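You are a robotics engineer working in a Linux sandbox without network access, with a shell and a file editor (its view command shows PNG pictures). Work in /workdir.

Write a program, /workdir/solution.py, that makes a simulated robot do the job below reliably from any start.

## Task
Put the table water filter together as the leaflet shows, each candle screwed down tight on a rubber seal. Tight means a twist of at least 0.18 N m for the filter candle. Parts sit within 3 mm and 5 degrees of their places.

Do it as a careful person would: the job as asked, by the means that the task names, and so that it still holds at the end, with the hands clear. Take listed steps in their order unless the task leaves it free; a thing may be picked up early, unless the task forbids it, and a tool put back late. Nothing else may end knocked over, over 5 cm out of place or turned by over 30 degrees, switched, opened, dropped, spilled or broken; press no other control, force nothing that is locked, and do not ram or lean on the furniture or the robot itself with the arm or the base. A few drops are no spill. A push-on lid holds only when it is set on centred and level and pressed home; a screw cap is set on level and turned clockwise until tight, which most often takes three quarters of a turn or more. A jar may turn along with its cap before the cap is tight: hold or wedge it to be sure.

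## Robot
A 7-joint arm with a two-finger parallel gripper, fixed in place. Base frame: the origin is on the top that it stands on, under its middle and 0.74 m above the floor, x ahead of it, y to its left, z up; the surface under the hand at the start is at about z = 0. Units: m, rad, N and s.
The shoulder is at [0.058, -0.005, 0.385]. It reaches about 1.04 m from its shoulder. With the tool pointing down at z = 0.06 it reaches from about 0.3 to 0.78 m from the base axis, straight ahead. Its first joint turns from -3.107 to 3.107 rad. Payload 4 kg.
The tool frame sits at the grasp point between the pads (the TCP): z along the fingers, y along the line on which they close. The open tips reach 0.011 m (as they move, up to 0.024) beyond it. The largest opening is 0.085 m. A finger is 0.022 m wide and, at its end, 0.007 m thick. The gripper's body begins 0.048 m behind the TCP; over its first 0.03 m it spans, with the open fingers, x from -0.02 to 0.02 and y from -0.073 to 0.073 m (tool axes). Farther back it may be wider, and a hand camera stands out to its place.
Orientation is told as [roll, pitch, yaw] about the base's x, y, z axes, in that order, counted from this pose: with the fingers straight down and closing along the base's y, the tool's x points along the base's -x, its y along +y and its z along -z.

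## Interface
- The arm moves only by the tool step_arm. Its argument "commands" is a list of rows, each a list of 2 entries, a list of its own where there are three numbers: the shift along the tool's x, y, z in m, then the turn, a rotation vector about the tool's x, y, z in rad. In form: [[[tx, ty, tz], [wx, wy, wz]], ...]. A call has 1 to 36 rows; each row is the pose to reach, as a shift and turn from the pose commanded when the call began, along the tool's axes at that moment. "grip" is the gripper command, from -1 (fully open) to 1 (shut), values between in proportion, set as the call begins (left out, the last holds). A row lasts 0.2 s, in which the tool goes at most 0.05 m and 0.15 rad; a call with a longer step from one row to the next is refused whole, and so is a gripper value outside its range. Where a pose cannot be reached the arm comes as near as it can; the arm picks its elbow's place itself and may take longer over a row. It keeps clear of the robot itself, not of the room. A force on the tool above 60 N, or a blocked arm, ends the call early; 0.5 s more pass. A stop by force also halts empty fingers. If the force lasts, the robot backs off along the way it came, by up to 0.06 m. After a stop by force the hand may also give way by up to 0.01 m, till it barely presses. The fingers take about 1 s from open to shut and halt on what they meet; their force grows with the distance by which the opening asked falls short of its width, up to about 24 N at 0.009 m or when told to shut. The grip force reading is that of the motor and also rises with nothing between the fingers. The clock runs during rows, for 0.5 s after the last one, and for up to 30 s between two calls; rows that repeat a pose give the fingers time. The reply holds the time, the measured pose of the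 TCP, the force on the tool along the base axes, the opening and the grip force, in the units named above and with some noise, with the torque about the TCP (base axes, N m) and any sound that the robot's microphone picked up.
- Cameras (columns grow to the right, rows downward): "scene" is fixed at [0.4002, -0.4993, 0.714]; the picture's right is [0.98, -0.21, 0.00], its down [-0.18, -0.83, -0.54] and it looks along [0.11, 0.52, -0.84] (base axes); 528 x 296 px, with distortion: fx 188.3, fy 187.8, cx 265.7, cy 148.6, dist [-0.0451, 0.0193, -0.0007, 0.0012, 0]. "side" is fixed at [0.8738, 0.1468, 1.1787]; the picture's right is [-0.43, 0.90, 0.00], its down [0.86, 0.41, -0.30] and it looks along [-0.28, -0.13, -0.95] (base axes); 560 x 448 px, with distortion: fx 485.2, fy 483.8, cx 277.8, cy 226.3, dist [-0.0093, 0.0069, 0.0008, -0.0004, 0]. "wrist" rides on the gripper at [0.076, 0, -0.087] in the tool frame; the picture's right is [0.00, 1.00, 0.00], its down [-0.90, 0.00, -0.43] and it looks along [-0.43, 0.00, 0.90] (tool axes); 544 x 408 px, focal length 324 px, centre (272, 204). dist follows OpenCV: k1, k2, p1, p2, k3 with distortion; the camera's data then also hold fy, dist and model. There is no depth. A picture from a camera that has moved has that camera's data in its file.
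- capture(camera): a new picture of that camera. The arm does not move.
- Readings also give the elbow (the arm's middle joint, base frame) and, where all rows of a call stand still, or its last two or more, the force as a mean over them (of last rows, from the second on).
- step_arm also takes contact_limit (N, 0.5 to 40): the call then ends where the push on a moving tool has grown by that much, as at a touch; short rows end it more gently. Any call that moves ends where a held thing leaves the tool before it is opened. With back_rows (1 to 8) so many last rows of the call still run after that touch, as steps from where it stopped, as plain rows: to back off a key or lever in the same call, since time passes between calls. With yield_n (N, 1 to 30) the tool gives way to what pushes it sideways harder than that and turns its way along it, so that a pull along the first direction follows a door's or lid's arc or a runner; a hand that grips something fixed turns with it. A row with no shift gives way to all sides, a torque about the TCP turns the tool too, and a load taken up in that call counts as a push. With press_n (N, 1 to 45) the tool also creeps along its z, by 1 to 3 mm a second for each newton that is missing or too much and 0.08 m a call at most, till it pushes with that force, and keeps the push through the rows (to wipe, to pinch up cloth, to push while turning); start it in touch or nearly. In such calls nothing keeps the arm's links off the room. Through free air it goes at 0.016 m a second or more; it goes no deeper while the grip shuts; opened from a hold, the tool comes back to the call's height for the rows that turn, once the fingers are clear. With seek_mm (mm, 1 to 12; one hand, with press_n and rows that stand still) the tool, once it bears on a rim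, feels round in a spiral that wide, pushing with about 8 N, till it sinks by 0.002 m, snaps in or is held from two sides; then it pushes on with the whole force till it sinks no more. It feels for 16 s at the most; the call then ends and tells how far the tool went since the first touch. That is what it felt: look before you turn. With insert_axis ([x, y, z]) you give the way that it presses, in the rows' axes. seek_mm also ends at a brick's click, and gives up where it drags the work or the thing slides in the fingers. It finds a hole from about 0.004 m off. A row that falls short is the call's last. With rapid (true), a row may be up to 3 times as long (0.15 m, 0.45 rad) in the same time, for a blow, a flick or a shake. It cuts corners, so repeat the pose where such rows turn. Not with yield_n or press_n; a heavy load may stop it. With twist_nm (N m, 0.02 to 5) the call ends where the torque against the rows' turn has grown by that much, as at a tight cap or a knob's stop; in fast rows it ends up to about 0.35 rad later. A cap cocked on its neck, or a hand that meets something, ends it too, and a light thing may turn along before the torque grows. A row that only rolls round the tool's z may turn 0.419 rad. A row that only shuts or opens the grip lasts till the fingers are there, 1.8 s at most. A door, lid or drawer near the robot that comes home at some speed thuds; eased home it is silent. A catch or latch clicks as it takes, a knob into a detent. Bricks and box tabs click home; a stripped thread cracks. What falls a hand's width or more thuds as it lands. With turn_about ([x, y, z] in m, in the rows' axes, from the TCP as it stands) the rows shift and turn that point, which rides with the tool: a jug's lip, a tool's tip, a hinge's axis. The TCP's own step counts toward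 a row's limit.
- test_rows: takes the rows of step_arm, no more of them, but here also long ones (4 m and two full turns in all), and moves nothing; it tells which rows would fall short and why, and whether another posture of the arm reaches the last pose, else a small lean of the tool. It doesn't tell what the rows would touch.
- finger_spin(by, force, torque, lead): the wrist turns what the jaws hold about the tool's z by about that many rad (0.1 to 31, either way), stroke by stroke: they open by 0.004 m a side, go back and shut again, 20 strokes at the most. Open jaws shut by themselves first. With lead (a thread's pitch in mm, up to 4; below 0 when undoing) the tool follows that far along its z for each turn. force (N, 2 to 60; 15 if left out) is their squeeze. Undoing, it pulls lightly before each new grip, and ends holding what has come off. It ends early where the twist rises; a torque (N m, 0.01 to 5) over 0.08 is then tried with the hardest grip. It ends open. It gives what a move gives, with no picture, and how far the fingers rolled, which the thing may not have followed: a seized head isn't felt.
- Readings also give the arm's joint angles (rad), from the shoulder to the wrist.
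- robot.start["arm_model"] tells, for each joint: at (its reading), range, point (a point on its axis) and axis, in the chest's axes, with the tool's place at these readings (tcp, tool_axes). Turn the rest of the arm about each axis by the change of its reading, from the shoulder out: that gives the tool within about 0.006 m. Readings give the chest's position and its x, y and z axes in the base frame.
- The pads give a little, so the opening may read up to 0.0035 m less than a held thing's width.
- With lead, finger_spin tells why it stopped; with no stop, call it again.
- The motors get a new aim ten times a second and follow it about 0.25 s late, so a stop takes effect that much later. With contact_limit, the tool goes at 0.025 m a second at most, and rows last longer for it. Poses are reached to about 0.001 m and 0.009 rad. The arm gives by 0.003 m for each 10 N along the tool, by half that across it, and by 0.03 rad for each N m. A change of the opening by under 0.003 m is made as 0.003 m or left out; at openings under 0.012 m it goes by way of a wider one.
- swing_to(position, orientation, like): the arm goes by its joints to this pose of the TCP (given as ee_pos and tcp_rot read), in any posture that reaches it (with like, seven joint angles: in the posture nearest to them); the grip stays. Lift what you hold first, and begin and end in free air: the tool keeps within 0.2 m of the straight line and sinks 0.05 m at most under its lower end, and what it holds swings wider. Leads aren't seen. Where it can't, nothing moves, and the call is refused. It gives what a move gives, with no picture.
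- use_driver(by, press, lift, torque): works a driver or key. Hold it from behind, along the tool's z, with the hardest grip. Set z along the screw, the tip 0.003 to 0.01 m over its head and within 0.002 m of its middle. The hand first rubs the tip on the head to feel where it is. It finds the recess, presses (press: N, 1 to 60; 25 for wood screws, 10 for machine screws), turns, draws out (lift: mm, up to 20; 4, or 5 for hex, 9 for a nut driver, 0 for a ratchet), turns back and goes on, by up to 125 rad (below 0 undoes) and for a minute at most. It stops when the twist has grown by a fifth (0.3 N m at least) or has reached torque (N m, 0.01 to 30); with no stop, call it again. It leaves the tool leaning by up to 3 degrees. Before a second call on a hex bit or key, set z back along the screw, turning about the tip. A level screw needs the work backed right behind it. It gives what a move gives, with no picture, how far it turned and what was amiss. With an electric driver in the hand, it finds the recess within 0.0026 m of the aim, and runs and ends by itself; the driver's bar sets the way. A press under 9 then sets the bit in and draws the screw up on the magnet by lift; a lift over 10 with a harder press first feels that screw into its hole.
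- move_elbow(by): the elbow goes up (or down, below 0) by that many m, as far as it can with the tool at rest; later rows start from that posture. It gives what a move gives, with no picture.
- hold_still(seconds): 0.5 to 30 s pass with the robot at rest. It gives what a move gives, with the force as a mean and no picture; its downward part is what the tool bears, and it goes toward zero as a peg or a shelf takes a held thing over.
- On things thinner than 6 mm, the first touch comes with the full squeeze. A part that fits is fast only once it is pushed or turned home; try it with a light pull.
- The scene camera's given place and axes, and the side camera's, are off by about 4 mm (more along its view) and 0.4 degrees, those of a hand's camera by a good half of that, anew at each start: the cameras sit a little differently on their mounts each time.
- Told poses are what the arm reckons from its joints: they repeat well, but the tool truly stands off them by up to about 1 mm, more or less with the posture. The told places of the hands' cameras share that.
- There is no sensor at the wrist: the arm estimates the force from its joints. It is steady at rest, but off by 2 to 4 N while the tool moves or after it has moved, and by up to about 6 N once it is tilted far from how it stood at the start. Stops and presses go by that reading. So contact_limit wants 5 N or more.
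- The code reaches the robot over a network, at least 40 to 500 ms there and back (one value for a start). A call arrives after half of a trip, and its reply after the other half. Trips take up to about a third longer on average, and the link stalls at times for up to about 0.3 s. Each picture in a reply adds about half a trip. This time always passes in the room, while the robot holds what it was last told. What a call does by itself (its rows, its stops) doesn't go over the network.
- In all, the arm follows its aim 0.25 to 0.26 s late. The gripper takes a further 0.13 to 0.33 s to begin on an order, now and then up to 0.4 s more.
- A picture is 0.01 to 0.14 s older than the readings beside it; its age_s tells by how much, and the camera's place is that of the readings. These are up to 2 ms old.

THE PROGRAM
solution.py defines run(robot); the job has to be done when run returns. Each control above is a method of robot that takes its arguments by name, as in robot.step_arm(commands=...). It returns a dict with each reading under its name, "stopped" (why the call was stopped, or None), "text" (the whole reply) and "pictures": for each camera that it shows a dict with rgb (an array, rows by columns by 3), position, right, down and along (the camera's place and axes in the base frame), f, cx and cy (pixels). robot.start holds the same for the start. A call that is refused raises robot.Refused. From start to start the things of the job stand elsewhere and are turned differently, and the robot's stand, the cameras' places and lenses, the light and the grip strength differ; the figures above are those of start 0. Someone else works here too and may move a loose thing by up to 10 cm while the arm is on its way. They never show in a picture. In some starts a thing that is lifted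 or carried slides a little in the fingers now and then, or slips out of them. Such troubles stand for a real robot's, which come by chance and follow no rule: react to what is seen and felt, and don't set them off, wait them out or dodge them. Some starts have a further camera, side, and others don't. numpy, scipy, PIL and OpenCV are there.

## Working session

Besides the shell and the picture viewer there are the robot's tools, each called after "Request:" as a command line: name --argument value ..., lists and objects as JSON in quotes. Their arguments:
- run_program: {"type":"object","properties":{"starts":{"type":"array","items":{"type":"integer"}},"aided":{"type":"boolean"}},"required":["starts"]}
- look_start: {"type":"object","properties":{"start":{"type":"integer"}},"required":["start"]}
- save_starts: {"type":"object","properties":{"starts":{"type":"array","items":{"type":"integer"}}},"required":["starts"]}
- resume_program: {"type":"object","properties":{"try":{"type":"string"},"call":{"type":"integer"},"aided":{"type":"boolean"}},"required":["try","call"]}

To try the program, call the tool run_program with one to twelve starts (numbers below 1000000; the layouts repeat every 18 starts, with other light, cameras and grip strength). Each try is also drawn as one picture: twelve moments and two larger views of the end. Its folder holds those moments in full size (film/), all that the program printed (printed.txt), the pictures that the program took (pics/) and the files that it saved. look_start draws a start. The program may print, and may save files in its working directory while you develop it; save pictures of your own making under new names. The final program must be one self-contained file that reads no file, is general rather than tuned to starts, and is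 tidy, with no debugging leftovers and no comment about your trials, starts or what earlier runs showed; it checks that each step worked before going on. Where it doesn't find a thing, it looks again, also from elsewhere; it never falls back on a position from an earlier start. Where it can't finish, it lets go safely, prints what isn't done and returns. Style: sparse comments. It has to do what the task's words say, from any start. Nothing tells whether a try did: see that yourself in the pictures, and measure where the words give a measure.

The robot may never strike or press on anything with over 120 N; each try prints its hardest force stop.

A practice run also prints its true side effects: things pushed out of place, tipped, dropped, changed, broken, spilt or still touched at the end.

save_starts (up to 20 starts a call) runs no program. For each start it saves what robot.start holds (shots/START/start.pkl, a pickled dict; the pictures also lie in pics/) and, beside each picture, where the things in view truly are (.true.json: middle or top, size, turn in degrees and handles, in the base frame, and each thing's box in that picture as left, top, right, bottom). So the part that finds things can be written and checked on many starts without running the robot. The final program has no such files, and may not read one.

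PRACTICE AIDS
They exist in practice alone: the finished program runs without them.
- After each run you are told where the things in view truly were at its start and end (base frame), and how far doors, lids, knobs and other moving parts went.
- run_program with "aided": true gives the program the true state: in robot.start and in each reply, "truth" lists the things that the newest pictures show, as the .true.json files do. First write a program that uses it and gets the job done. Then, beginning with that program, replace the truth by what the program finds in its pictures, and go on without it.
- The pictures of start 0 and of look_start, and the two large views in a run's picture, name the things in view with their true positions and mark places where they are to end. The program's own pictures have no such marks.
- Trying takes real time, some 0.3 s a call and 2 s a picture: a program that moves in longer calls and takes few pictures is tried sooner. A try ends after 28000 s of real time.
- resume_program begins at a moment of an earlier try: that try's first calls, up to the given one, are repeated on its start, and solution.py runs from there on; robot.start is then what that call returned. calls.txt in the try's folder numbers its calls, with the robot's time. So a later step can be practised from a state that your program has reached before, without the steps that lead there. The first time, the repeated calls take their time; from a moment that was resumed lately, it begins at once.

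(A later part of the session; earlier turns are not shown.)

View /tmp/m_side0.png

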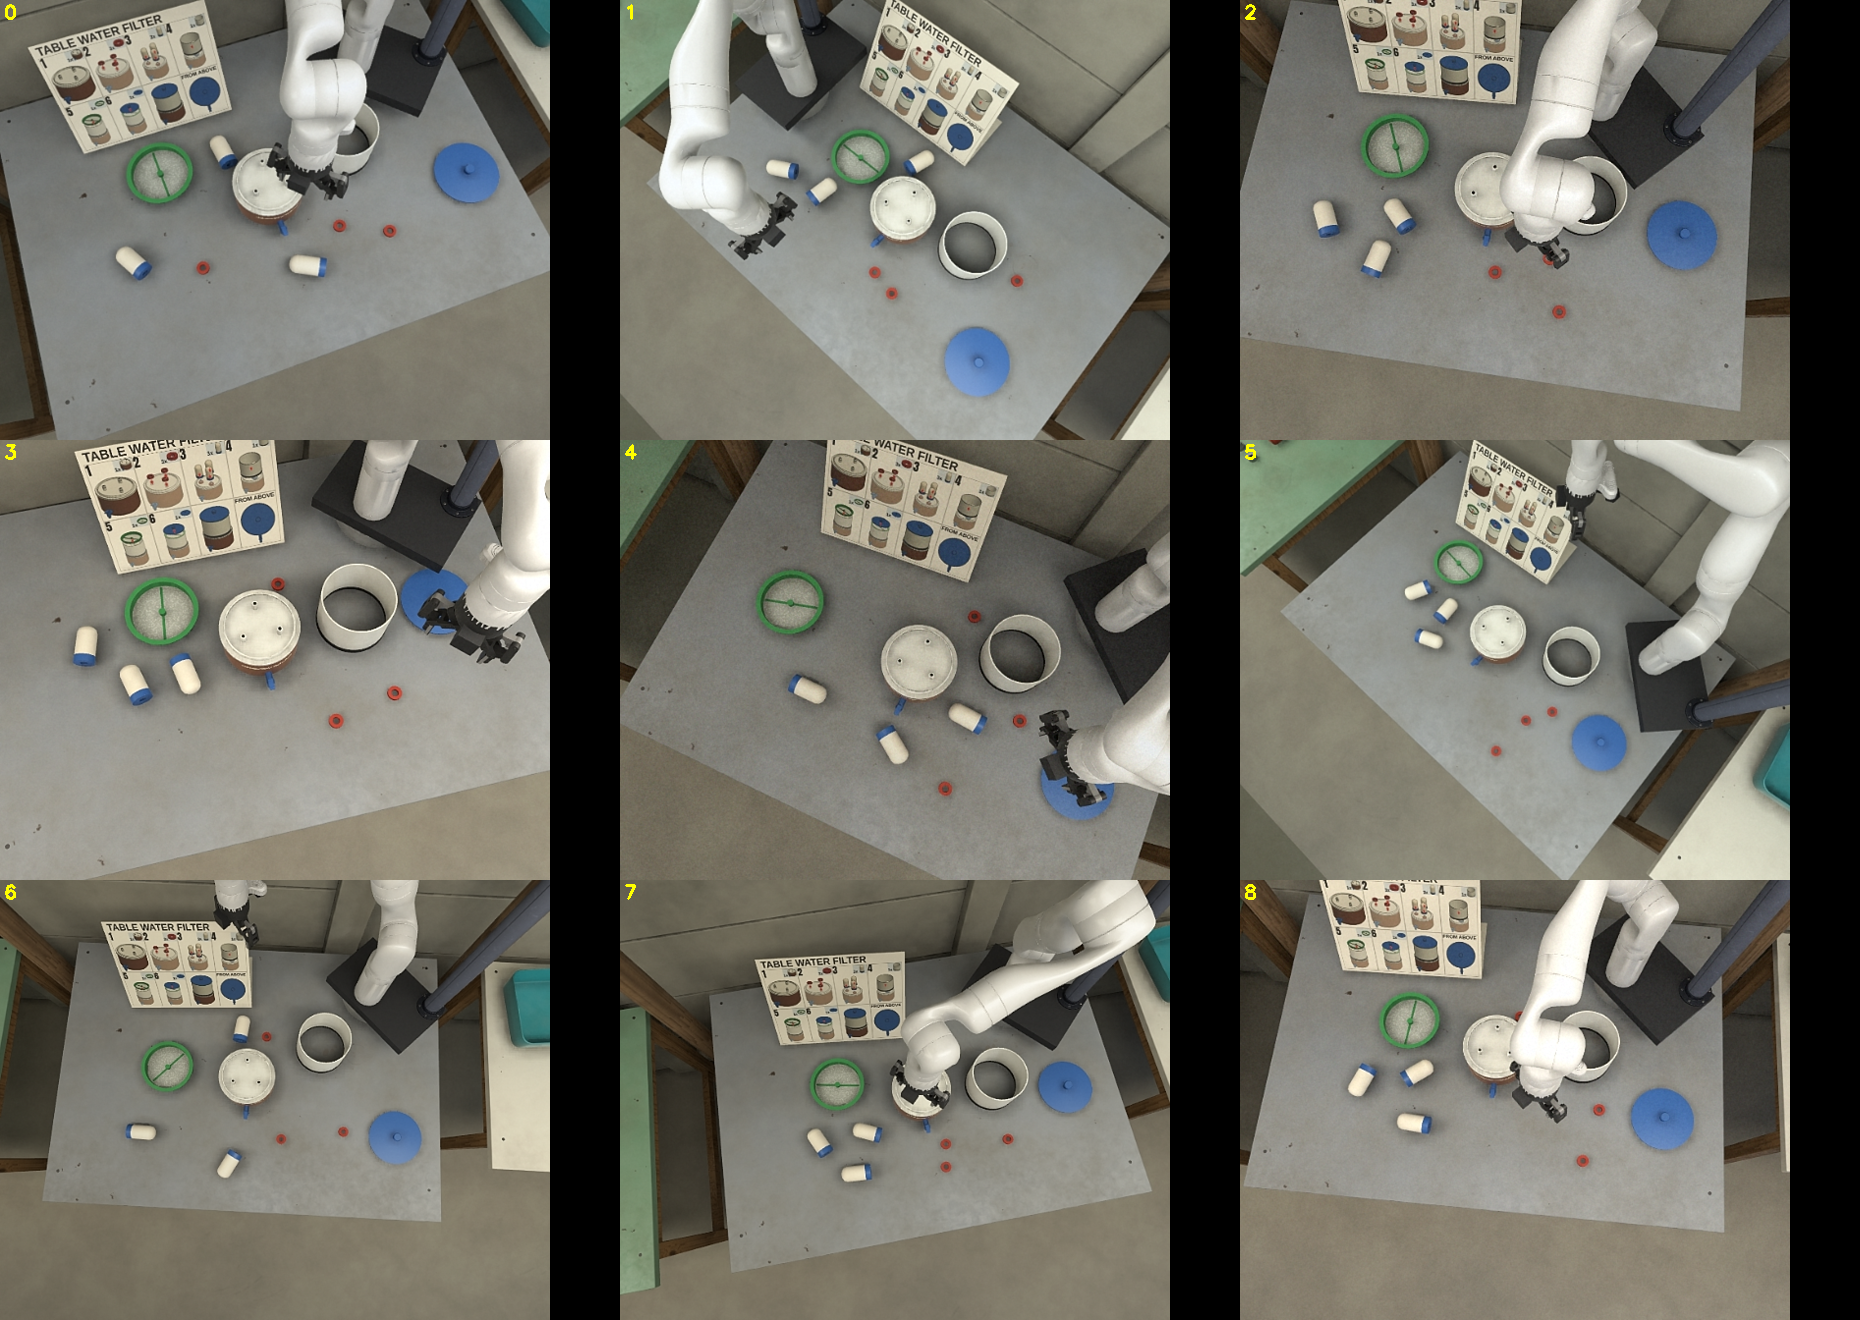

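View /tmp/m_side1.png

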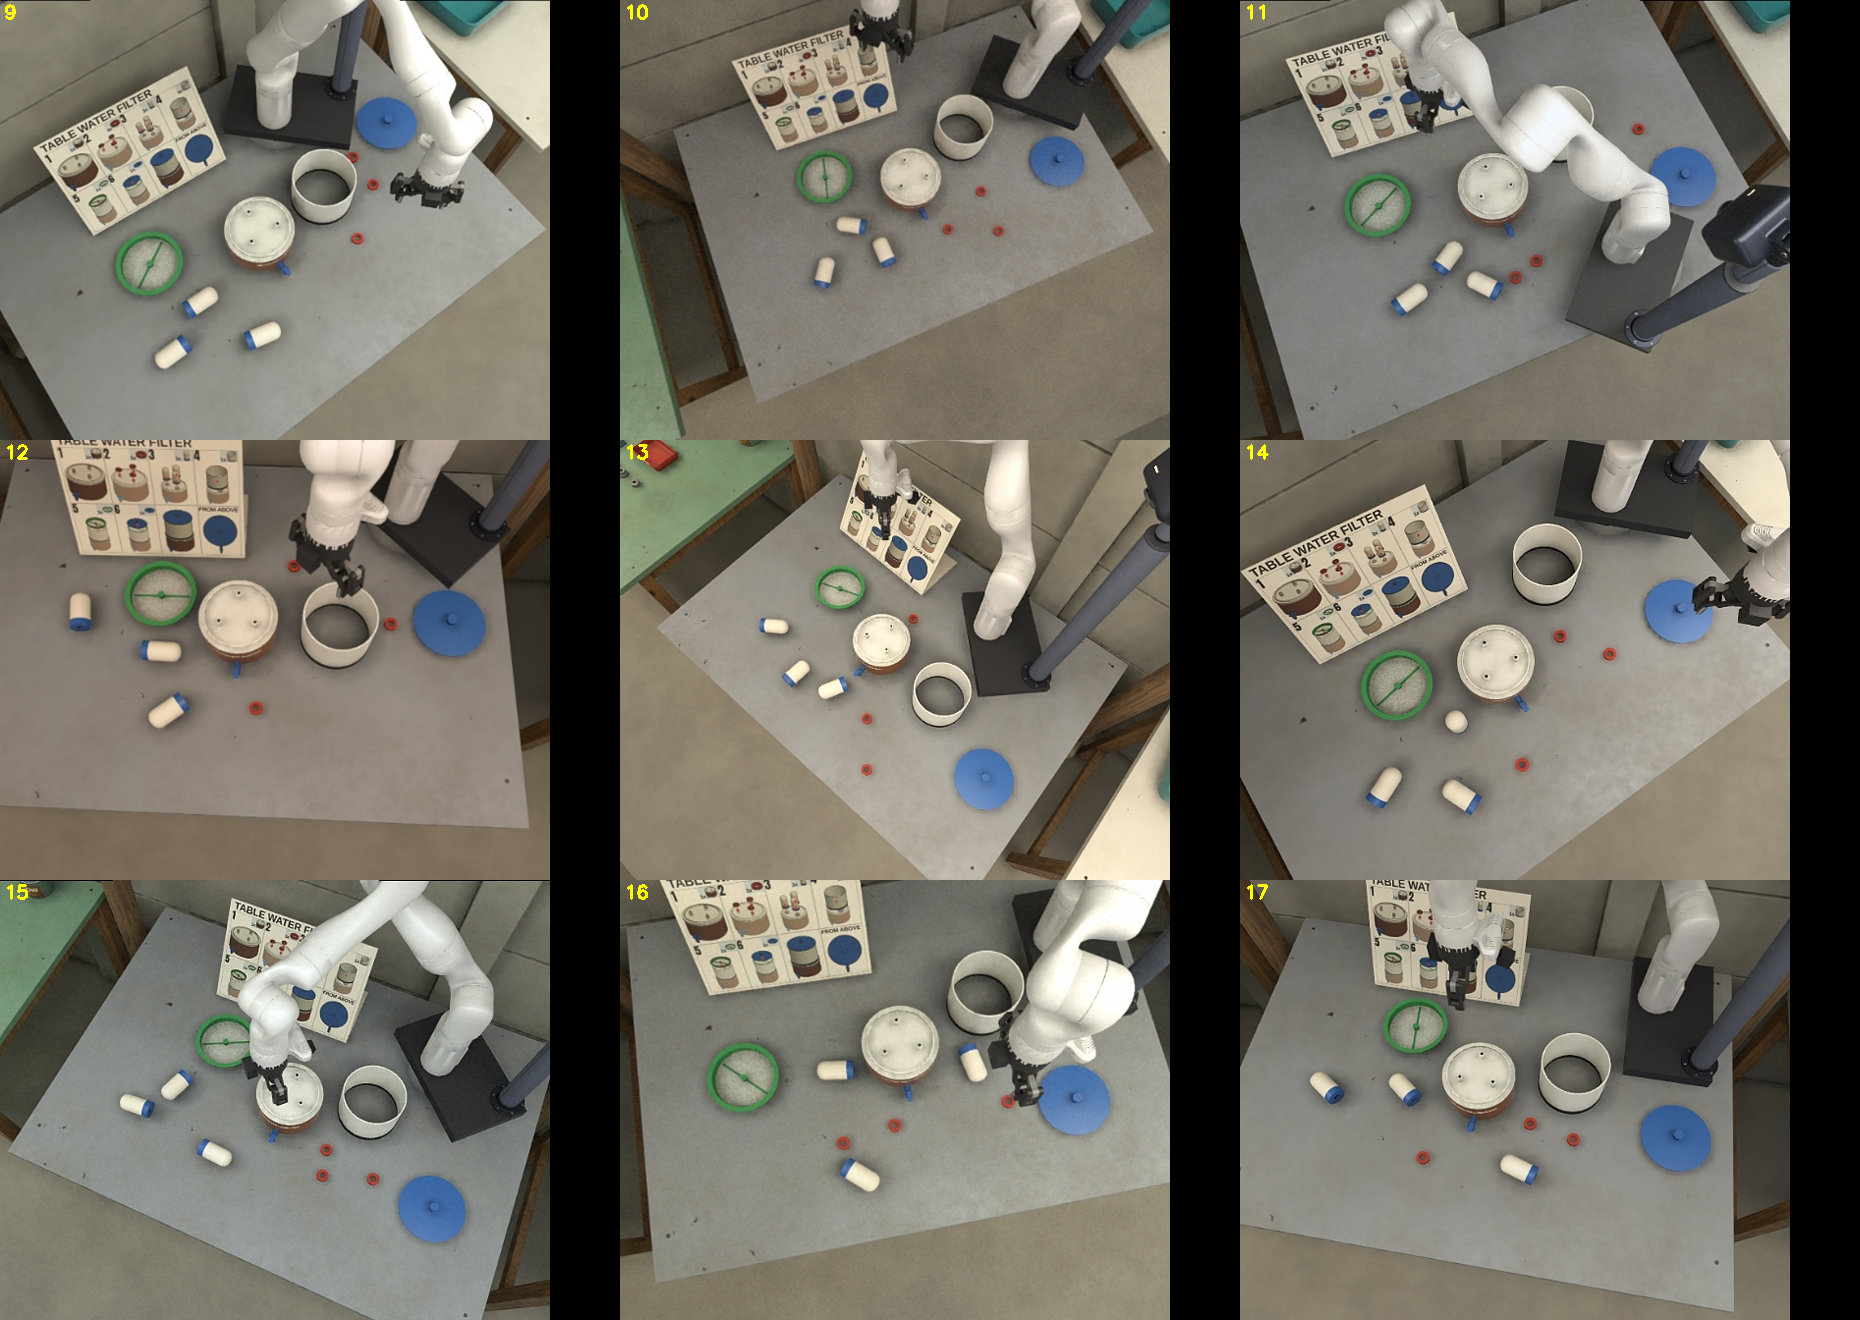

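```bash
cd /workdir; cat > /tmp/tr.py <<'E'
import json,glob,numpy as np
def truth(i):
    T={}
    for f in sorted(glob.glob(f'/workdir/shots/{i}/pics/*.true.json')):
        for t in json.load(open(f))['things']:
            T[(t['name'],tuple(t.get('centre',t.get('top',[]))))]=t
    return [T[k] for k in sorted(T)]
if __name__=='__main__':
  for i in range(18):
    print('--',i)
    for t in truth(i):
        c=t['centre']; ex={k:v for k,v in t.items() if k not in('name','centre','size','yaw','tilt','foot_top_z','box')}
        print(' ',t['name'].split()[-1],c[:2],'r%.2f'%np.hypot(*c[:2]),t['size'] if (i<3 or t['name'].split()[-1] in('crock','candle')) else '',int(t['yaw']),t['tilt'] or '',ex or '')
E
python3 /tmp/tr.py
```

```text
-- 0
  candle [0.413, -0.22] r0.47 [0.048, 0.046, 0.089] -37 90 
  candle [0.6, 0.114] r0.61 [0.048, 0.046, 0.089] 17 90 
  candle [0.78, -0.281] r0.83 [0.048, 0.046, 0.089] -15 90 
  crock [0.482, -0.041] r0.48 [0.178, 0.221, 0.12] 135  
  drum [0.259, 0.059] r0.27 [0.17, 0.17, 0.122] -47  
  lid [0.181, 0.394] r0.43 [0.174, 0.174, 0.034] -31  
  seal [0.422, 0.269] r0.50 [0.032, 0.032, 0.008] -129  
  seal [0.465, 0.146] r0.49 [0.032, 0.032, 0.008] -98  
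  seal [0.715, -0.12] r0.72 [0.032, 0.032, 0.008] -175  
  strainer [0.539, -0.342] r0.64 [0.174, 0.174, 0.021] 48  
-- 1
  candle [0.169, -0.22] r0.28 [0.048, 0.046, 0.089] -60 90 
  candle [0.308, -0.189] r0.36 [0.048, 0.046, 0.089] 170 90 
  candle [0.464, 0.067] r0.47 [0.048, 0.046, 0.089] 163 90 
  crock [0.53, -0.111] r0.54 [0.178, 0.221, 0.12] 0  
  drum [0.737, -0.044] r0.74 [0.17, 0.17, 0.122] -85  
  lid [0.947, -0.265] r0.98 [0.174, 0.174, 0.034] 14  
  seal [0.58, -0.267] r0.64 [0.032, 0.032, 0.008] -107  
  seal [0.655, -0.279] r0.71 [0.032, 0.032, 0.008] 120  
  seal [0.898, -0.021] r0.90 [0.032, 0.032, 0.008] -24  
  strainer [0.317, -0.036] r0.32 [0.174, 0.174, 0.021] 1  
-- 2
  candle [0.614, -0.089] r0.62 [0.048, 0.046, 0.089] -1 90 
  candle [0.716, -0.031] r0.72 [0.048, 0.046, 0.089] -58 90 
  candle [0.763, -0.192] r0.79 [0.048, 0.046, 0.089] -19 90 
  crock [0.411, 0.03] r0.41 [0.178, 0.221, 0.12] 135  
  drum [0.221, 0.161] r0.27 [0.17, 0.17, 0.122] 54  
  lid [0.078, 0.373] r0.38 [0.174, 0.174, 0.034] 144  
  seal [0.378, 0.222] r0.44 [0.032, 0.032, 0.008] -177  
  seal [0.439, 0.339] r0.55 [0.032, 0.032, 0.008] 119  
  seal [0.506, 0.168] r0.53 [0.032, 0.032, 0.008] 90  
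  strainer [0.519, -0.247] r0.57 [0.174, 0.174, 0.021] -111  
-- 3
  candle [0.631, -0.149] r0.65 [0.048, 0.046, 0.089] 147 90 
  candle [0.695, -0.387] r0.80 [0.048, 0.046, 0.089] -57 90 
  candle [0.708, -0.237] r0.75 [0.048, 0.046, 0.089] -29 90 
  drum [0.3, 0.095] r0.31  138  
  lid [0.15, 0.246] r0.29  -32  
  seal [0.317, -0.102] r0.33  -10  
  seal [0.408, 0.27] r0.49  31  
  seal [0.535, 0.19] r0.57  -75  
  strainer [0.53, -0.293] r0.61  -140  
-- 4
  candle [0.471, 0.1] r0.48 [0.048, 0.046, 0.089] 40 90 
  candle [0.661, 0.103] r0.67 [0.048, 0.046, 0.089] -170 90 
  candle [0.808, -0.098] r0.81 [0.048, 0.046, 0.089] -136 90 
  drum [0.303, 0.006] r0.30  50  
  lid [0.279, 0.335] r0.44  -113  
  seal [0.348, -0.136] r0.37  -57  
  seal [0.348, 0.153] r0.38  99  
  seal [0.58, 0.239] r0.63  35  
  strainer [0.782, -0.337] r0.85  -30  
-- 5
  candle [0.711, -0.241] r0.75 [0.048, 0.046, 0.089] -41 90 
  candle [0.77, -0.138] r0.78 [0.048, 0.046, 0.089] -114 90 
  candle [0.811, -0.32] r0.87 [0.048, 0.046, 0.089] 110 90 
  crock [0.553, -0.112] r0.56 [0.178, 0.221, 0.12] 135  
  drum [0.311, -0.037] r0.31  149  
  leaflet [0.454, -0.535] r0.70  139  
  lid [0.237, 0.236] r0.33  154  
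  seal [0.377, 0.129] r0.40  161  
  seal [0.465, 0.151] r0.49  -166  
  seal [0.567, 0.242] r0.62  -144  
  strainer [0.667, -0.426] r0.79  127  
-- 6
  candle [0.432, -0.209] r0.48 [0.048, 0.046, 0.089] -52 90 
  candle [0.769, 0.109] r0.78 [0.048, 0.046, 0.089] 106 90 
  candle [0.911, -0.161] r0.93 [0.048, 0.046, 0.089] -137 90 
  crock [0.553, -0.041] r0.55 [0.178, 0.221, 0.12] 135  
  drum [0.277, 0.022] r0.28  120  
  leaflet [0.445, -0.462] r0.64  138  
  lid [0.303, 0.41] r0.51  169  
  seal [0.385, -0.135] r0.41  61  
  seal [0.416, 0.281] r0.50  -77  
  seal [0.586, 0.161] r0.61  132  
  strainer [0.708, -0.279] r0.76  -179  
-- 7
  candle [0.663, -0.124] r0.67 [0.048, 0.046, 0.089] 20 90 
  candle [0.773, -0.228] r0.81 [0.048, 0.046, 0.089] -20 90 
  candle [0.785, -0.077] r0.79 [0.048, 0.046, 0.089] 41 90 
  crock [0.482, -0.041] r0.48 [0.178, 0.221, 0.12] 135  
  drum [0.303, 0.115] r0.32  131  
  lid [0.173, 0.32] r0.36  125  
  seal [0.426, 0.254] r0.50  -16  
  seal [0.551, 0.101] r0.56  -12  
  seal [0.611, 0.14] r0.63  -54  
  strainer [0.589, -0.295] r0.66  124  
-- 8
  candle [0.669, -0.159] r0.69 [0.048, 0.046, 0.089] -98 90 
  candle [0.767, -0.05] r0.77 [0.048, 0.046, 0.089] 41 90 
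  candle [0.808, -0.239] r0.84 [0.048, 0.046, 0.089] 114 90 
  crock [0.482, -0.041] r0.48 [0.178, 0.221, 0.12] 135  
  drum [0.274, 0.093] r0.29  -140  
  lid [0.227, 0.377] r0.44  6  
  seal [0.335, -0.11] r0.35  153  
  seal [0.345, 0.246] r0.42  -31  
  seal [0.475, 0.324] r0.57  0  
  strainer [0.594, -0.303] r0.67  -140  
-- 9
  candle [0.586, -0.106] r0.60 [0.048, 0.046, 0.089] -136 90 
  candle [0.647, 0.064] r0.65 [0.048, 0.046, 0.089] -148 90 
  candle [0.726, -0.151] r0.74 [0.048, 0.046, 0.089] 46 90 
  crock [0.411, 0.029] r0.41 [0.178, 0.221, 0.12] 135  
  drum [0.239, 0.159] r0.29  130  
  lid [-0.022, 0.319] r0.32  -158  
  seal [0.104, 0.233] r0.26  -119  
  seal [0.182, 0.298] r0.35  -138  
  seal [0.349, 0.272] r0.44  -113  
  strainer [0.506, -0.261] r0.57  167  
-- 10
  candle [0.657, -0.315] r0.73 [0.048, 0.046, 0.089] 14 90 
  candle [0.694, -0.191] r0.72 [0.048, 0.046, 0.089] -44 90 
  candle [0.818, -0.329] r0.88 [0.048, 0.046, 0.089] -79 90 
  crock [0.482, -0.183] r0.52 [0.178, 0.221, 0.12] 135  
  drum [0.245, -0.111] r0.27  155  
  leaflet [0.304, -0.556] r0.63  133  
  lid [0.204, 0.214] r0.30  -130  
  seal [0.395, 0.02] r0.40  121  
  seal [0.496, 0.114] r0.51  -150  
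  seal [0.551, -0.035] r0.55  11  
  strainer [0.543, -0.458] r0.71  30  
-- 11
  candle [0.34, 0.202] r0.40 [0.048, 0.046, 0.089] 86 90 
  candle [0.453, 0.171] r0.48 [0.048, 0.046, 0.089] -12 90 
  candle [0.496, 0.304] r0.58 [0.048, 0.046, 0.089] -30 90 
  crock [0.395, -0.013] r0.40 [0.178, 0.221, 0.12] -135  
  drum [0.318, -0.268] r0.42  -129  
  leaflet [0.771, -0.179] r0.79  -139  
  lid [-0.041, -0.277] r0.28  121  
  seal [0.117, -0.368] r0.39  156  
  seal [0.241, 0.09] r0.26  -166  
  seal [0.275, 0.151] r0.31  136  
  strainer [0.685, 0.111] r0.69  -107  
-- 12
  candle [0.711, -0.137] r0.72 [0.048, 0.046, 0.089] -136 90 
  candle [0.791, -0.352] r0.87 [0.048, 0.046, 0.089] -36 90 
  candle [0.793, -0.014] r0.79 [0.048, 0.046, 0.089] 84 90 
  crock [0.553, -0.041] r0.55 [0.178, 0.221, 0.12] 135  
  drum [0.377, 0.106] r0.39  125  
  lid [0.151, 0.27] r0.31  -127  
  seal [0.256, 0.176] r0.31  -130  
  seal [0.32, -0.098] r0.33  -167  
  seal [0.638, 0.111] r0.65  -93  
  strainer [0.618, -0.259] r0.67  136  
-- 13
  candle [0.561, 0.137] r0.58 [0.048, 0.046, 0.089] 109 90 
  candle [0.672, 0.073] r0.68 [0.048, 0.046, 0.089] -48 90 
  candle [0.747, -0.1] r0.75 [0.048, 0.046, 0.089] -100 90 
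  crock [0.411, 0.03] r0.41 [0.178, 0.221, 0.12] 135  
  drum [0.232, 0.198] r0.31  98  
  leaflet [0.309, -0.412] r0.52  131  
  lid [0.129, 0.446] r0.46  24  
  seal [0.281, -0.099] r0.30  124  
  seal [0.46, 0.238] r0.52  -138  
  seal [0.47, 0.392] r0.61  -38  
  strainer [0.526, -0.238] r0.58  -26  
-- 14
  candle [0.687, -0.263] r0.74 [0.048, 0.046, 0.089] 134  
  candle [0.849, -0.22] r0.88 [0.048, 0.046, 0.089] -21 90 
  candle [0.86, -0.395] r0.95 [0.048, 0.046, 0.089] -110 90 
  drum [0.26, -0.127] r0.29  21  
  lid [0.294, 0.232] r0.37  -94  
  seal [0.419, -0.058] r0.42  -152  
  seal [0.441, 0.073] r0.45  -154  
  seal [0.753, -0.093] r0.76  68  
  strainer [0.623, -0.43] r0.76  146  
-- 15
  candle [0.702, 0.008] r0.70 [0.048, 0.046, 0.089] -139 90 
  candle [0.743, -0.22] r0.77 [0.048, 0.046, 0.089] 116 90 
  candle [0.863, -0.205] r0.89 [0.048, 0.046, 0.089] 49 90 
  crock [0.482, -0.041] r0.48 [0.178, 0.221, 0.12] 135  
  drum [0.267, 0.036] r0.27  127  
  lid [0.227, 0.345] r0.41  156  
  seal [0.336, 0.219] r0.40  -159  
  seal [0.42, 0.099] r0.43  94  
  seal [0.458, 0.161] r0.49  151  
  strainer [0.564, -0.308] r0.64  162  
-- 16
  candle [0.3, 0.254] r0.39 [0.048, 0.046, 0.089] -170 90 
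  candle [0.615, 0.47] r0.77 [0.048, 0.046, 0.089] -132 90 
  candle [0.633, 0.206] r0.67 [0.048, 0.046, 0.089] 81 90 
  crock [0.47, 0.211] r0.52 [0.178, 0.221, 0.12] 180  
  drum [0.245, 0.096] r0.26  178  
  lid [0.076, 0.384] r0.39  25  
  seal [0.233, 0.358] r0.43  68  
  seal [0.516, 0.364] r0.63  131  
  seal [0.644, 0.383] r0.75  -159  
  strainer [0.857, 0.18] r0.88  136  
-- 17
  candle [0.34, 0.485] r0.59 [0.048, 0.046, 0.089] 73 90 
  candle [0.664, 0.325] r0.74 [0.048, 0.046, 0.089] 52 90 
  candle [0.863, 0.354] r0.93 [0.048, 0.046, 0.089] 56 90 
  crock [0.47, 0.311] r0.56 [0.178, 0.221, 0.12] 180  
  drum [0.242, 0.232] r0.34  179  
  lid [-0.034, 0.337] r0.34  -130  
  seal [0.217, 0.384] r0.44  -143  
  seal [0.329, 0.36] r0.49  -79  
  seal [0.575, 0.492] r0.76  -91  
  strainer [0.682, 0.134] r0.70  -85  
```

View /tmp/m_scene0.png

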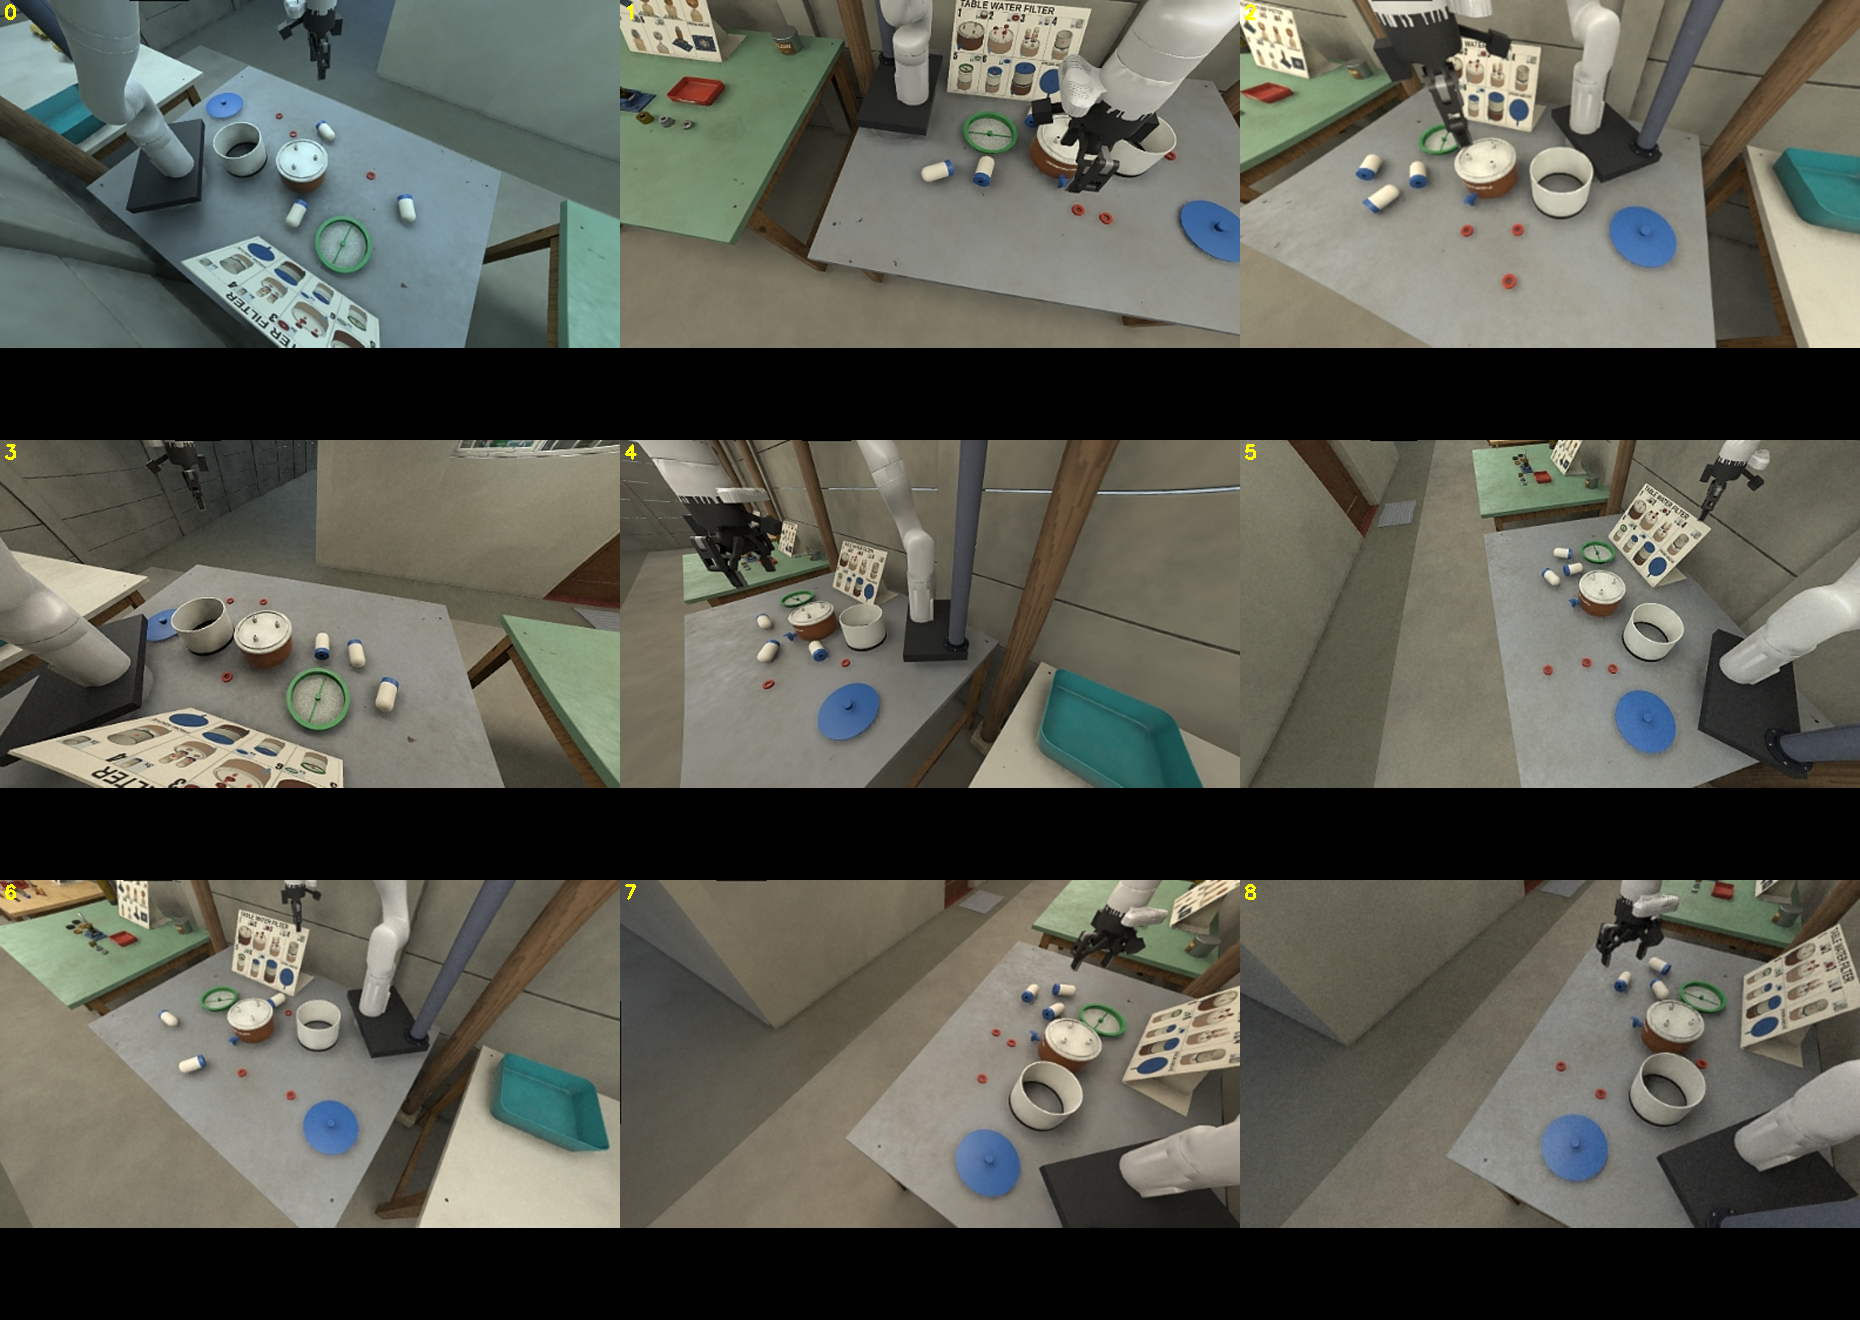

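View /tmp/m_wrist0.png

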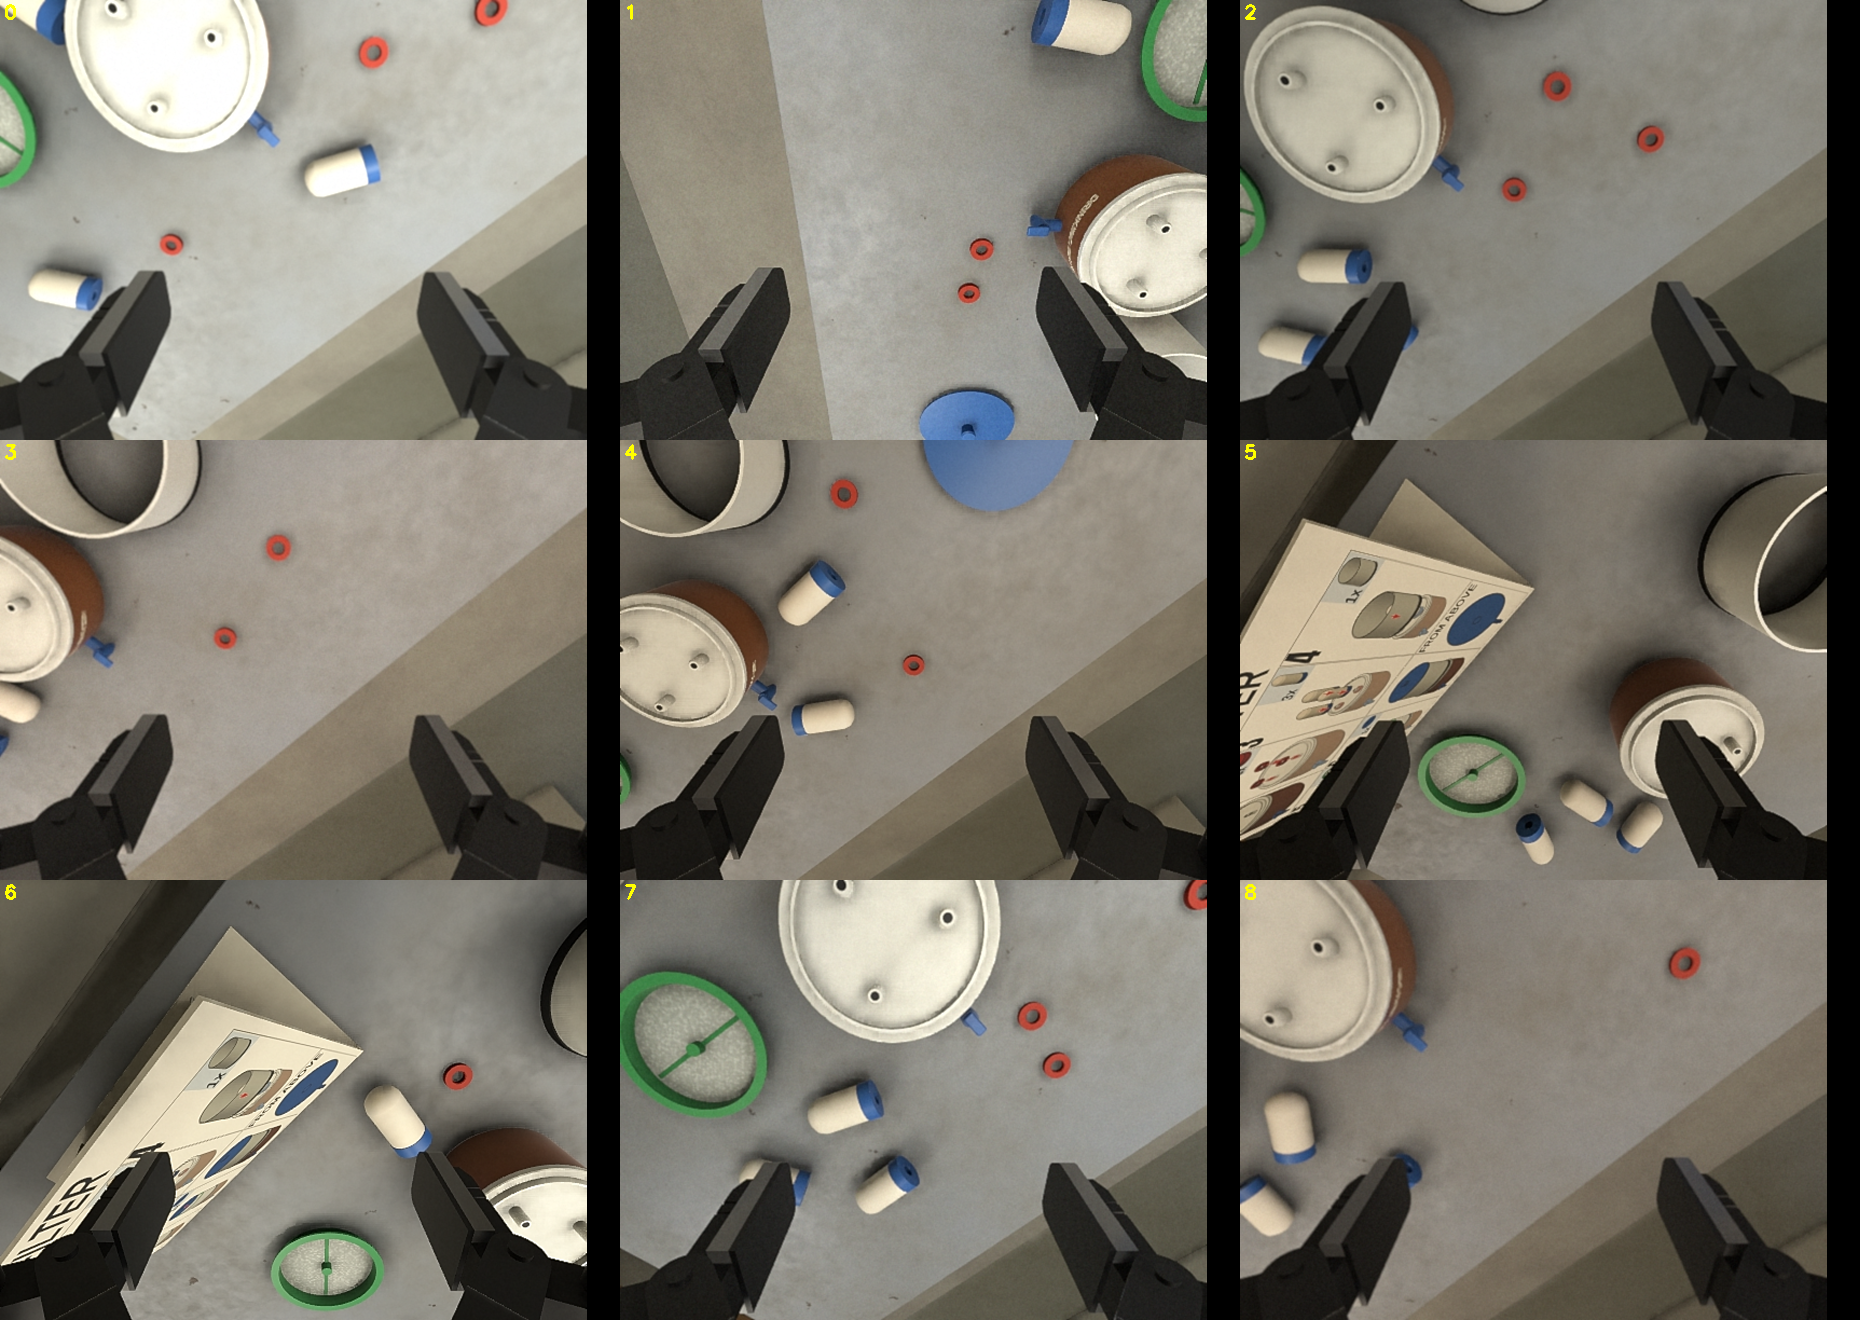

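```bash
cd /workdir; python3 - <<'E'
import sys; sys.path.insert(0,'/tmp')
from tr import truth
for i in (3,5,6,10,11,13,14):
    for t in truth(i):
        if 'leaf' in t['name'] or ('crock' in t['name'] and i in (3,14)) or t['name'].split()[-1] not in('candle','crock','drum','lid','seal','strainer'): print(i,t)
import pickle
for i in (0,1,5,11):
    s=pickle.load(open(f'shots/{i}/start.pkl','rb')); print(s['joint angles'],s['chest position'],s['chest axes'],s['arm_model']['point'][:2], s['arm_model']['at'])
E
```

```text
5 {'name': 'filter leaflet', 'centre': [0.454, -0.535, 0.133], 'size': [0.42, 0.193, 0.265], 'yaw': 139.0, 'tilt': 0, 'foot_top_z': [0.0, 0.265], 'box': [0, 36, 273, 371]}
6 {'name': 'filter leaflet', 'centre': [0.445, -0.462, 0.133], 'size': [0.42, 0.193, 0.265], 'yaw': 138.0, 'tilt': 0, 'foot_top_z': [0.0, 0.265], 'box': [0, 43, 337, 357]}
10 {'name': 'filter leaflet', 'centre': [0.304, -0.556, 0.133], 'size': [0.42, 0.193, 0.265], 'yaw': 133.0, 'tilt': 0, 'foot_top_z': [0.0, 0.265], 'box': [0, 0, 282, 258]}
11 {'name': 'filter leaflet', 'centre': [0.771, -0.179, 0.133], 'size': [0.42, 0.193, 0.265], 'yaw': -139.0, 'tilt': 0, 'foot_top_z': [0.0, 0.265], 'box': [0, 123, 324, 408]}
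13 {'name': 'filter leaflet', 'centre': [0.309, -0.412, 0.133], 'size': [0.42, 0.193, 0.265], 'yaw': 131.0, 'tilt': 0, 'foot_top_z': [0.0, 0.265], 'box': [0, 0, 347, 256]}
[-0.417, 0.625, -0.944, 1.401, 0.506, 1.367, 2.608] [-0.0002, 0.0001, 0.3848] [[1.0, 0.0004, 0.0], [-0.0004, 1.0, 0.0], [0.0, 0.0, 1.0]] [[0.06, 0.0, -0.1283], [0.0578, -0.0049, 0.0]] [-0.41801, 0.6257, -0.94422, 1.40237, 0.5058, 1.36712, 2.60682]
[-0.77, 0.503, 0.07, 1.401, -0.035, 1.237, -2.3] [0.0, 0.0, 0.3849] [[1.0, 0.0, 0.0], [0.0, 1.0, 0.0], [0.0, 0.0, 1.0]] [[0.06, 0.0, -0.1283], [0.0563, -0.0039, 0.0]] [-0.76899, 0.50318, 0.06946, 1.4022, -0.0356, 1.23831, -2.30017]
[-0.853, 0.304, 0.063, 1.632, -0.021, 1.206, -2.222] [0.0, -0.0, 0.3849] [[1.0, 0.0004, 0.0], [-0.0004, 1.0, 0.0], [0.0, 0.0, 1.0]] [[0.06, 0.0, -0.1283], [0.056, -0.0035, 0.0]] [-0.85294, 0.30334, 0.06283, 1.63153, -0.02025, 1.20637, -2.22111]
[0.401, 0.557, 0.873, 1.468, -0.431, 1.318, -2.635] [-0.0001, 0.0, 0.3849] [[1.0, -0.0002, 0.0], [0.0002, 1.0, 0.0], [0.0, 0.0, 1.0]] [[0.06, 0.0, -0.1283], [0.0621, -0.0049, 0.0]] [0.40125, 0.55659, 0.87336, 1.46747, -0.4311, 1.3172, -2.63632]
```

```bash
mkdir -p /workdir/dev; cd /workdir; cat > dev/x0.py <<'E'
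import numpy as np, pickle, time, os
from scipy.spatial.transform import Rotation as Rot
R0=np.diag([-1.,1,-1])
def rot(rpy): return Rot.from_euler('xyz',rpy).as_matrix()@R0
def rpy(R): return Rot.from_matrix(R@R0).as_euler('xyz').tolist()
def Rz(a): return Rot.from_rotvec([0,0,a]).as_matrix()
def Ry(a): return Rot.from_rotvec([0,a,0]).as_matrix()
CAM=np.array([.076,0,-.087]); 
class X:
    def __init__(s,robot): s.r=robot; s.last=robot.start; s.n=0; s.shots=[]
    def pose(s): return np.array(s.last['ee_pos']),rot(s.last['tcp_rot'])
    def go(s,p,R,**k):
        p0,R0_=s.pose(); d=R0_.T@(np.array(p)-p0); w=Rot.from_matrix(R0_.T@R).as_rotvec()
        n=int(max(np.linalg.norm(d)/.04,np.linalg.norm(w)/.13))+1
        t=time.time()
        s.last=s.r.step_arm(commands=[[(d*i/n).tolist(),(w*i/n).tolist()] for i in range(1,n+1)],**k)
        p1,R1=s.pose()
        print('go',np.round(p,4),'err',np.round(p1-p,4),np.round(Rot.from_matrix(R1@R.T).as_rotvec(),4),s.last['stopped'],s.last['joint angles'],list(s.last['pictures']),'rt %.2f'%(time.time()-t),s.last['time'])
    def snap(s,name):
        t=time.time(); r=s.r.capture(camera='wrist'); s.shots.append((name,dict(r['pictures']['wrist']),s.last['ee_pos'],s.last['tcp_rot'])); print('snap %.2f'%(time.time()-t)); return r
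    def view(s,target,yaw,tilt,dist,name):
        R=Rz(yaw)@Ry(-tilt)@R0
        along=R@np.array([-.43,0,.903]); c=np.array(target)-along*dist
        s.go(c-R@CAM,R); return s.snap(name)
def run(robot):
    x=X(robot); print(os.getcwd(),[a for a in dir(robot) if a[0]!='_'])
    C=[.482,-.041,.11]
    r=x.view(C,0,0,.3,'crock'); print(r['text']); print(r.keys()); print(x.last['text']); print(x.last.keys())
    print(robot.test_rows(commands=[[[-.6,0,0],[0,0,0]]]))
    print(robot.test_rows(commands=[[[0,0,0],[0,0,1.5]],[[0,0,0],[0,0,3]]]))
    x.view(C,0,-.44,.24,'crock')
    x.view(C,.8,0,.22,'crock')
    x.view(C,.8,.5,.22,'crock')
    x.view(C,.4,.75,.25,'crock')
    x.view(C,.4,0,.35,'crock')
    x.view([.465,.146,0],.8,0,.2,'seal')
    x.view([.6,.114,0.02],.8,0,.22,'candle')
    x.view([.181,.394,0.02],1.2,0,.3,'lid')
    x.view([.181,.394,0.02],1.2,-.44,.25,'lid')
    x.view([.259,.059,0.12],1.2,-.44,.3,'drum')
    x.view(C,0,0,.38,'crock')
    x.view([.539,-.342,0.01],-.5,-.44,.36,'str')
    x.view([.539,-.342,0.01],-.7,0,.25,'str')
    x.view([.78,-.281,0.02],-1.,0,.2,'candle')
    x.view(C,0,0,.38,'crock')
    pickle.dump(x.shots,open('shots.pkl','wb'))
E
cp dev/x0.py solution.py
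```

```text
(no output)
```

Request:
run_program --starts '[0]' --aided true

```text
start 0: the program ran to its end; ended at 44 s after 34 calls; force stops 0; side effects: none; picture: runs/002_start0/film.png
truly, at the start (base frame, m): rubber seal middle [0.715, -0.12, 0.004], turned -175.0 degrees; rubber seal middle [0.465, 0.146, 0.004], turned -98.0 degrees; rubber seal middle [0.422, 0.269, 0.004], turned -129.0 degrees; filter drum middle [0.259, 0.059, 0.061], turned -47.0 degrees; silt strainer middle [0.539, -0.342, 0.011], turned 48.0 degrees; filter lid middle [0.181, 0.394, 0.017], turned -31.0 degrees; filter candle middle [0.413, -0.22, 0.023], turned -37.0 degrees; filter candle middle [0.6, 0.114, 0.023], turned 17.0 degrees; filter candle middle [0.78, -0.281, 0.023], turned -15.0 degrees; filter crock middle [0.482, -0.041, 0.06], turned 135.0 degrees
truly, at the end (base frame, m): rubber seal middle [0.715, -0.12, 0.004], turned -175.0 degrees; rubber seal middle [0.465, 0.146, 0.004], turned -98.0 degrees; rubber seal middle [0.422, 0.269, 0.004], turned -129.0 degrees; filter drum middle [0.259, 0.059, 0.061], turned -47.0 degrees; silt strainer middle [0.539, -0.342, 0.011], turned 48.0 degrees; filter lid middle [0.181, 0.394, 0.017], turned -31.0 degrees; filter candle middle [0.413, -0.22, 0.023], turned -37.0 degrees; filter candle middle [0.6, 0.114, 0.023], turned 17.0 degrees; filter candle middle [0.78, -0.281, 0.023], turned -15.0 degrees; filter crock middle [0.482, -0.041, 0.06], turned 135.0 degrees
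7] err [ 0.0005 -0.0001  0.0001] [ 0.0001 -0.0099  0.001 ] None [-0.911, 1.061, -1.478, 1.874, 1.108, 1.34, 3.056] [] rt 1.33 6.5
snap 0.78
go [ 0.4333 -0.0911  0.1991] err [ 0.003  -0.0088  0.0273] [-0.0528 -0.0121 -0.0018] stopped in row 4: the arm was blocked (upper arm on something outside); the commanded pose is now the measured one [-1.251, 1.73, -2.171, 2.164, 1.45, 1.693, 3.058] [] rt 1.75 9.6
snap 0.65
go [ 0.3737 -0.0868  0.1901] err [ 0.0489 -0.0145  0.0352] [-0.1906  0.1513  0.2902] stopped in row 3: the arm was blocked (upper arm on something outside); the commanded pose is now the measured one [-1.346, 1.7, -2.129, 2.283, 1.492, 1.583, 2.944] [] rt 1.39 11.9
snap 1.06
go [ 0.4134 -0.07    0.339 ] err [-0.0004  0.0003  0.0005] [0.    0.    0.005] None [-1.012, 1.117, -1.969, 1.84, 1.014, 1.792, 2.562] [] rt 0.95 13.9
snap 0.56
go [0.458  0.1388 0.0936] err [ 0.0007 -0.0002 -0.0006] [-0.0008  0.0049 -0.006 ] None [-0.401, 1.484, -1.496, 1.915, 1.51, 1.471, 2.429] [] rt 1.37 16.7
snap 0.58
go [0.587  0.1007 0.1317] err [ 0.001  -0.0007  0.0011] [ 0.0036 -0.0035  0.004 ] None [-0.412, 1.45, -1.543, 1.487, 1.45, 1.548, 2.873] [] rt 0.90 18.6
snap 0.44
go [0.1618 0.3446 0.2039] err [-0.0001  0.0023 -0.0013] [-0.0007 -0.0019 -0.003 ] None [0.461, 1.185, -1.618, 2.053, 1.208, 1.436, 1.841] [] rt 1.85 22.4
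snap 0.57
go [0.1921 0.4225 0.159 ] err [ 0.0003 -0.0004 -0.0004] [-0.0081  0.0012 -0.0001] None [0.723, 1.401, -1.424, 1.319, 1.04, 1.782, 2.304] [] rt 0.88 24.1
snap 0.45
go [0.27   0.0873 0.309 ] err [-0.0002 -0.0001 -0.0027] [ 0.0049 -0.0039 -0.0002] None [-0.227, 1.026, -1.768, 2.039, 0.737, 1.833, 2.475] [] rt 2.59 27.9
snap 0.59
go [ 0.3946 -0.041   0.3661] err [ 0.0004 -0.0007  0.0007] [ 0.002  0.005 -0.004] None [-1.059, 0.908, -1.883, 1.836, 0.846, 1.644, 2.225] [] rt 1.39 30.9
snap 0.48
go [ 0.5654 -0.3564  0.259 ] err [-0.019   0.0372  0.0115] [-0.0104 -0.053   0.0585] None [-0.705, 1.25, -1.004, 0.401, 0.888, 2.047, 3.06] [] rt 1.57 33.9
snap 0.57
go [ 0.5149 -0.3217  0.1488] err [ 0.0004 -0.0015 -0.0003] [-0.0041 -0.0018  0.003 ] None [-1.121, 1.155, -1.096, 1.393, 1.049, 1.222, 2.368] [] rt 1.29 36.6
snap 0.47
go [ 0.7746 -0.2726  0.1136] err [-0.0359 -0.0069  0.0041] [-0.0033 -0.0022  0.035 ] None [-0.41, 1.51, -0.984, 0.075, 0.983, 1.588, 2.525] [] rt 1.57 39.8
snap 0.59
go [ 0.3946 -0.041   0.3661] err [-0.0001 -0.0014  0.0008] [-0.004  0.002  0.003] None [-1.134, 0.723, -1.723, 1.84, 0.719, 1.471, 2.419] [] rt 2.05 44.0
snap 0.46
```

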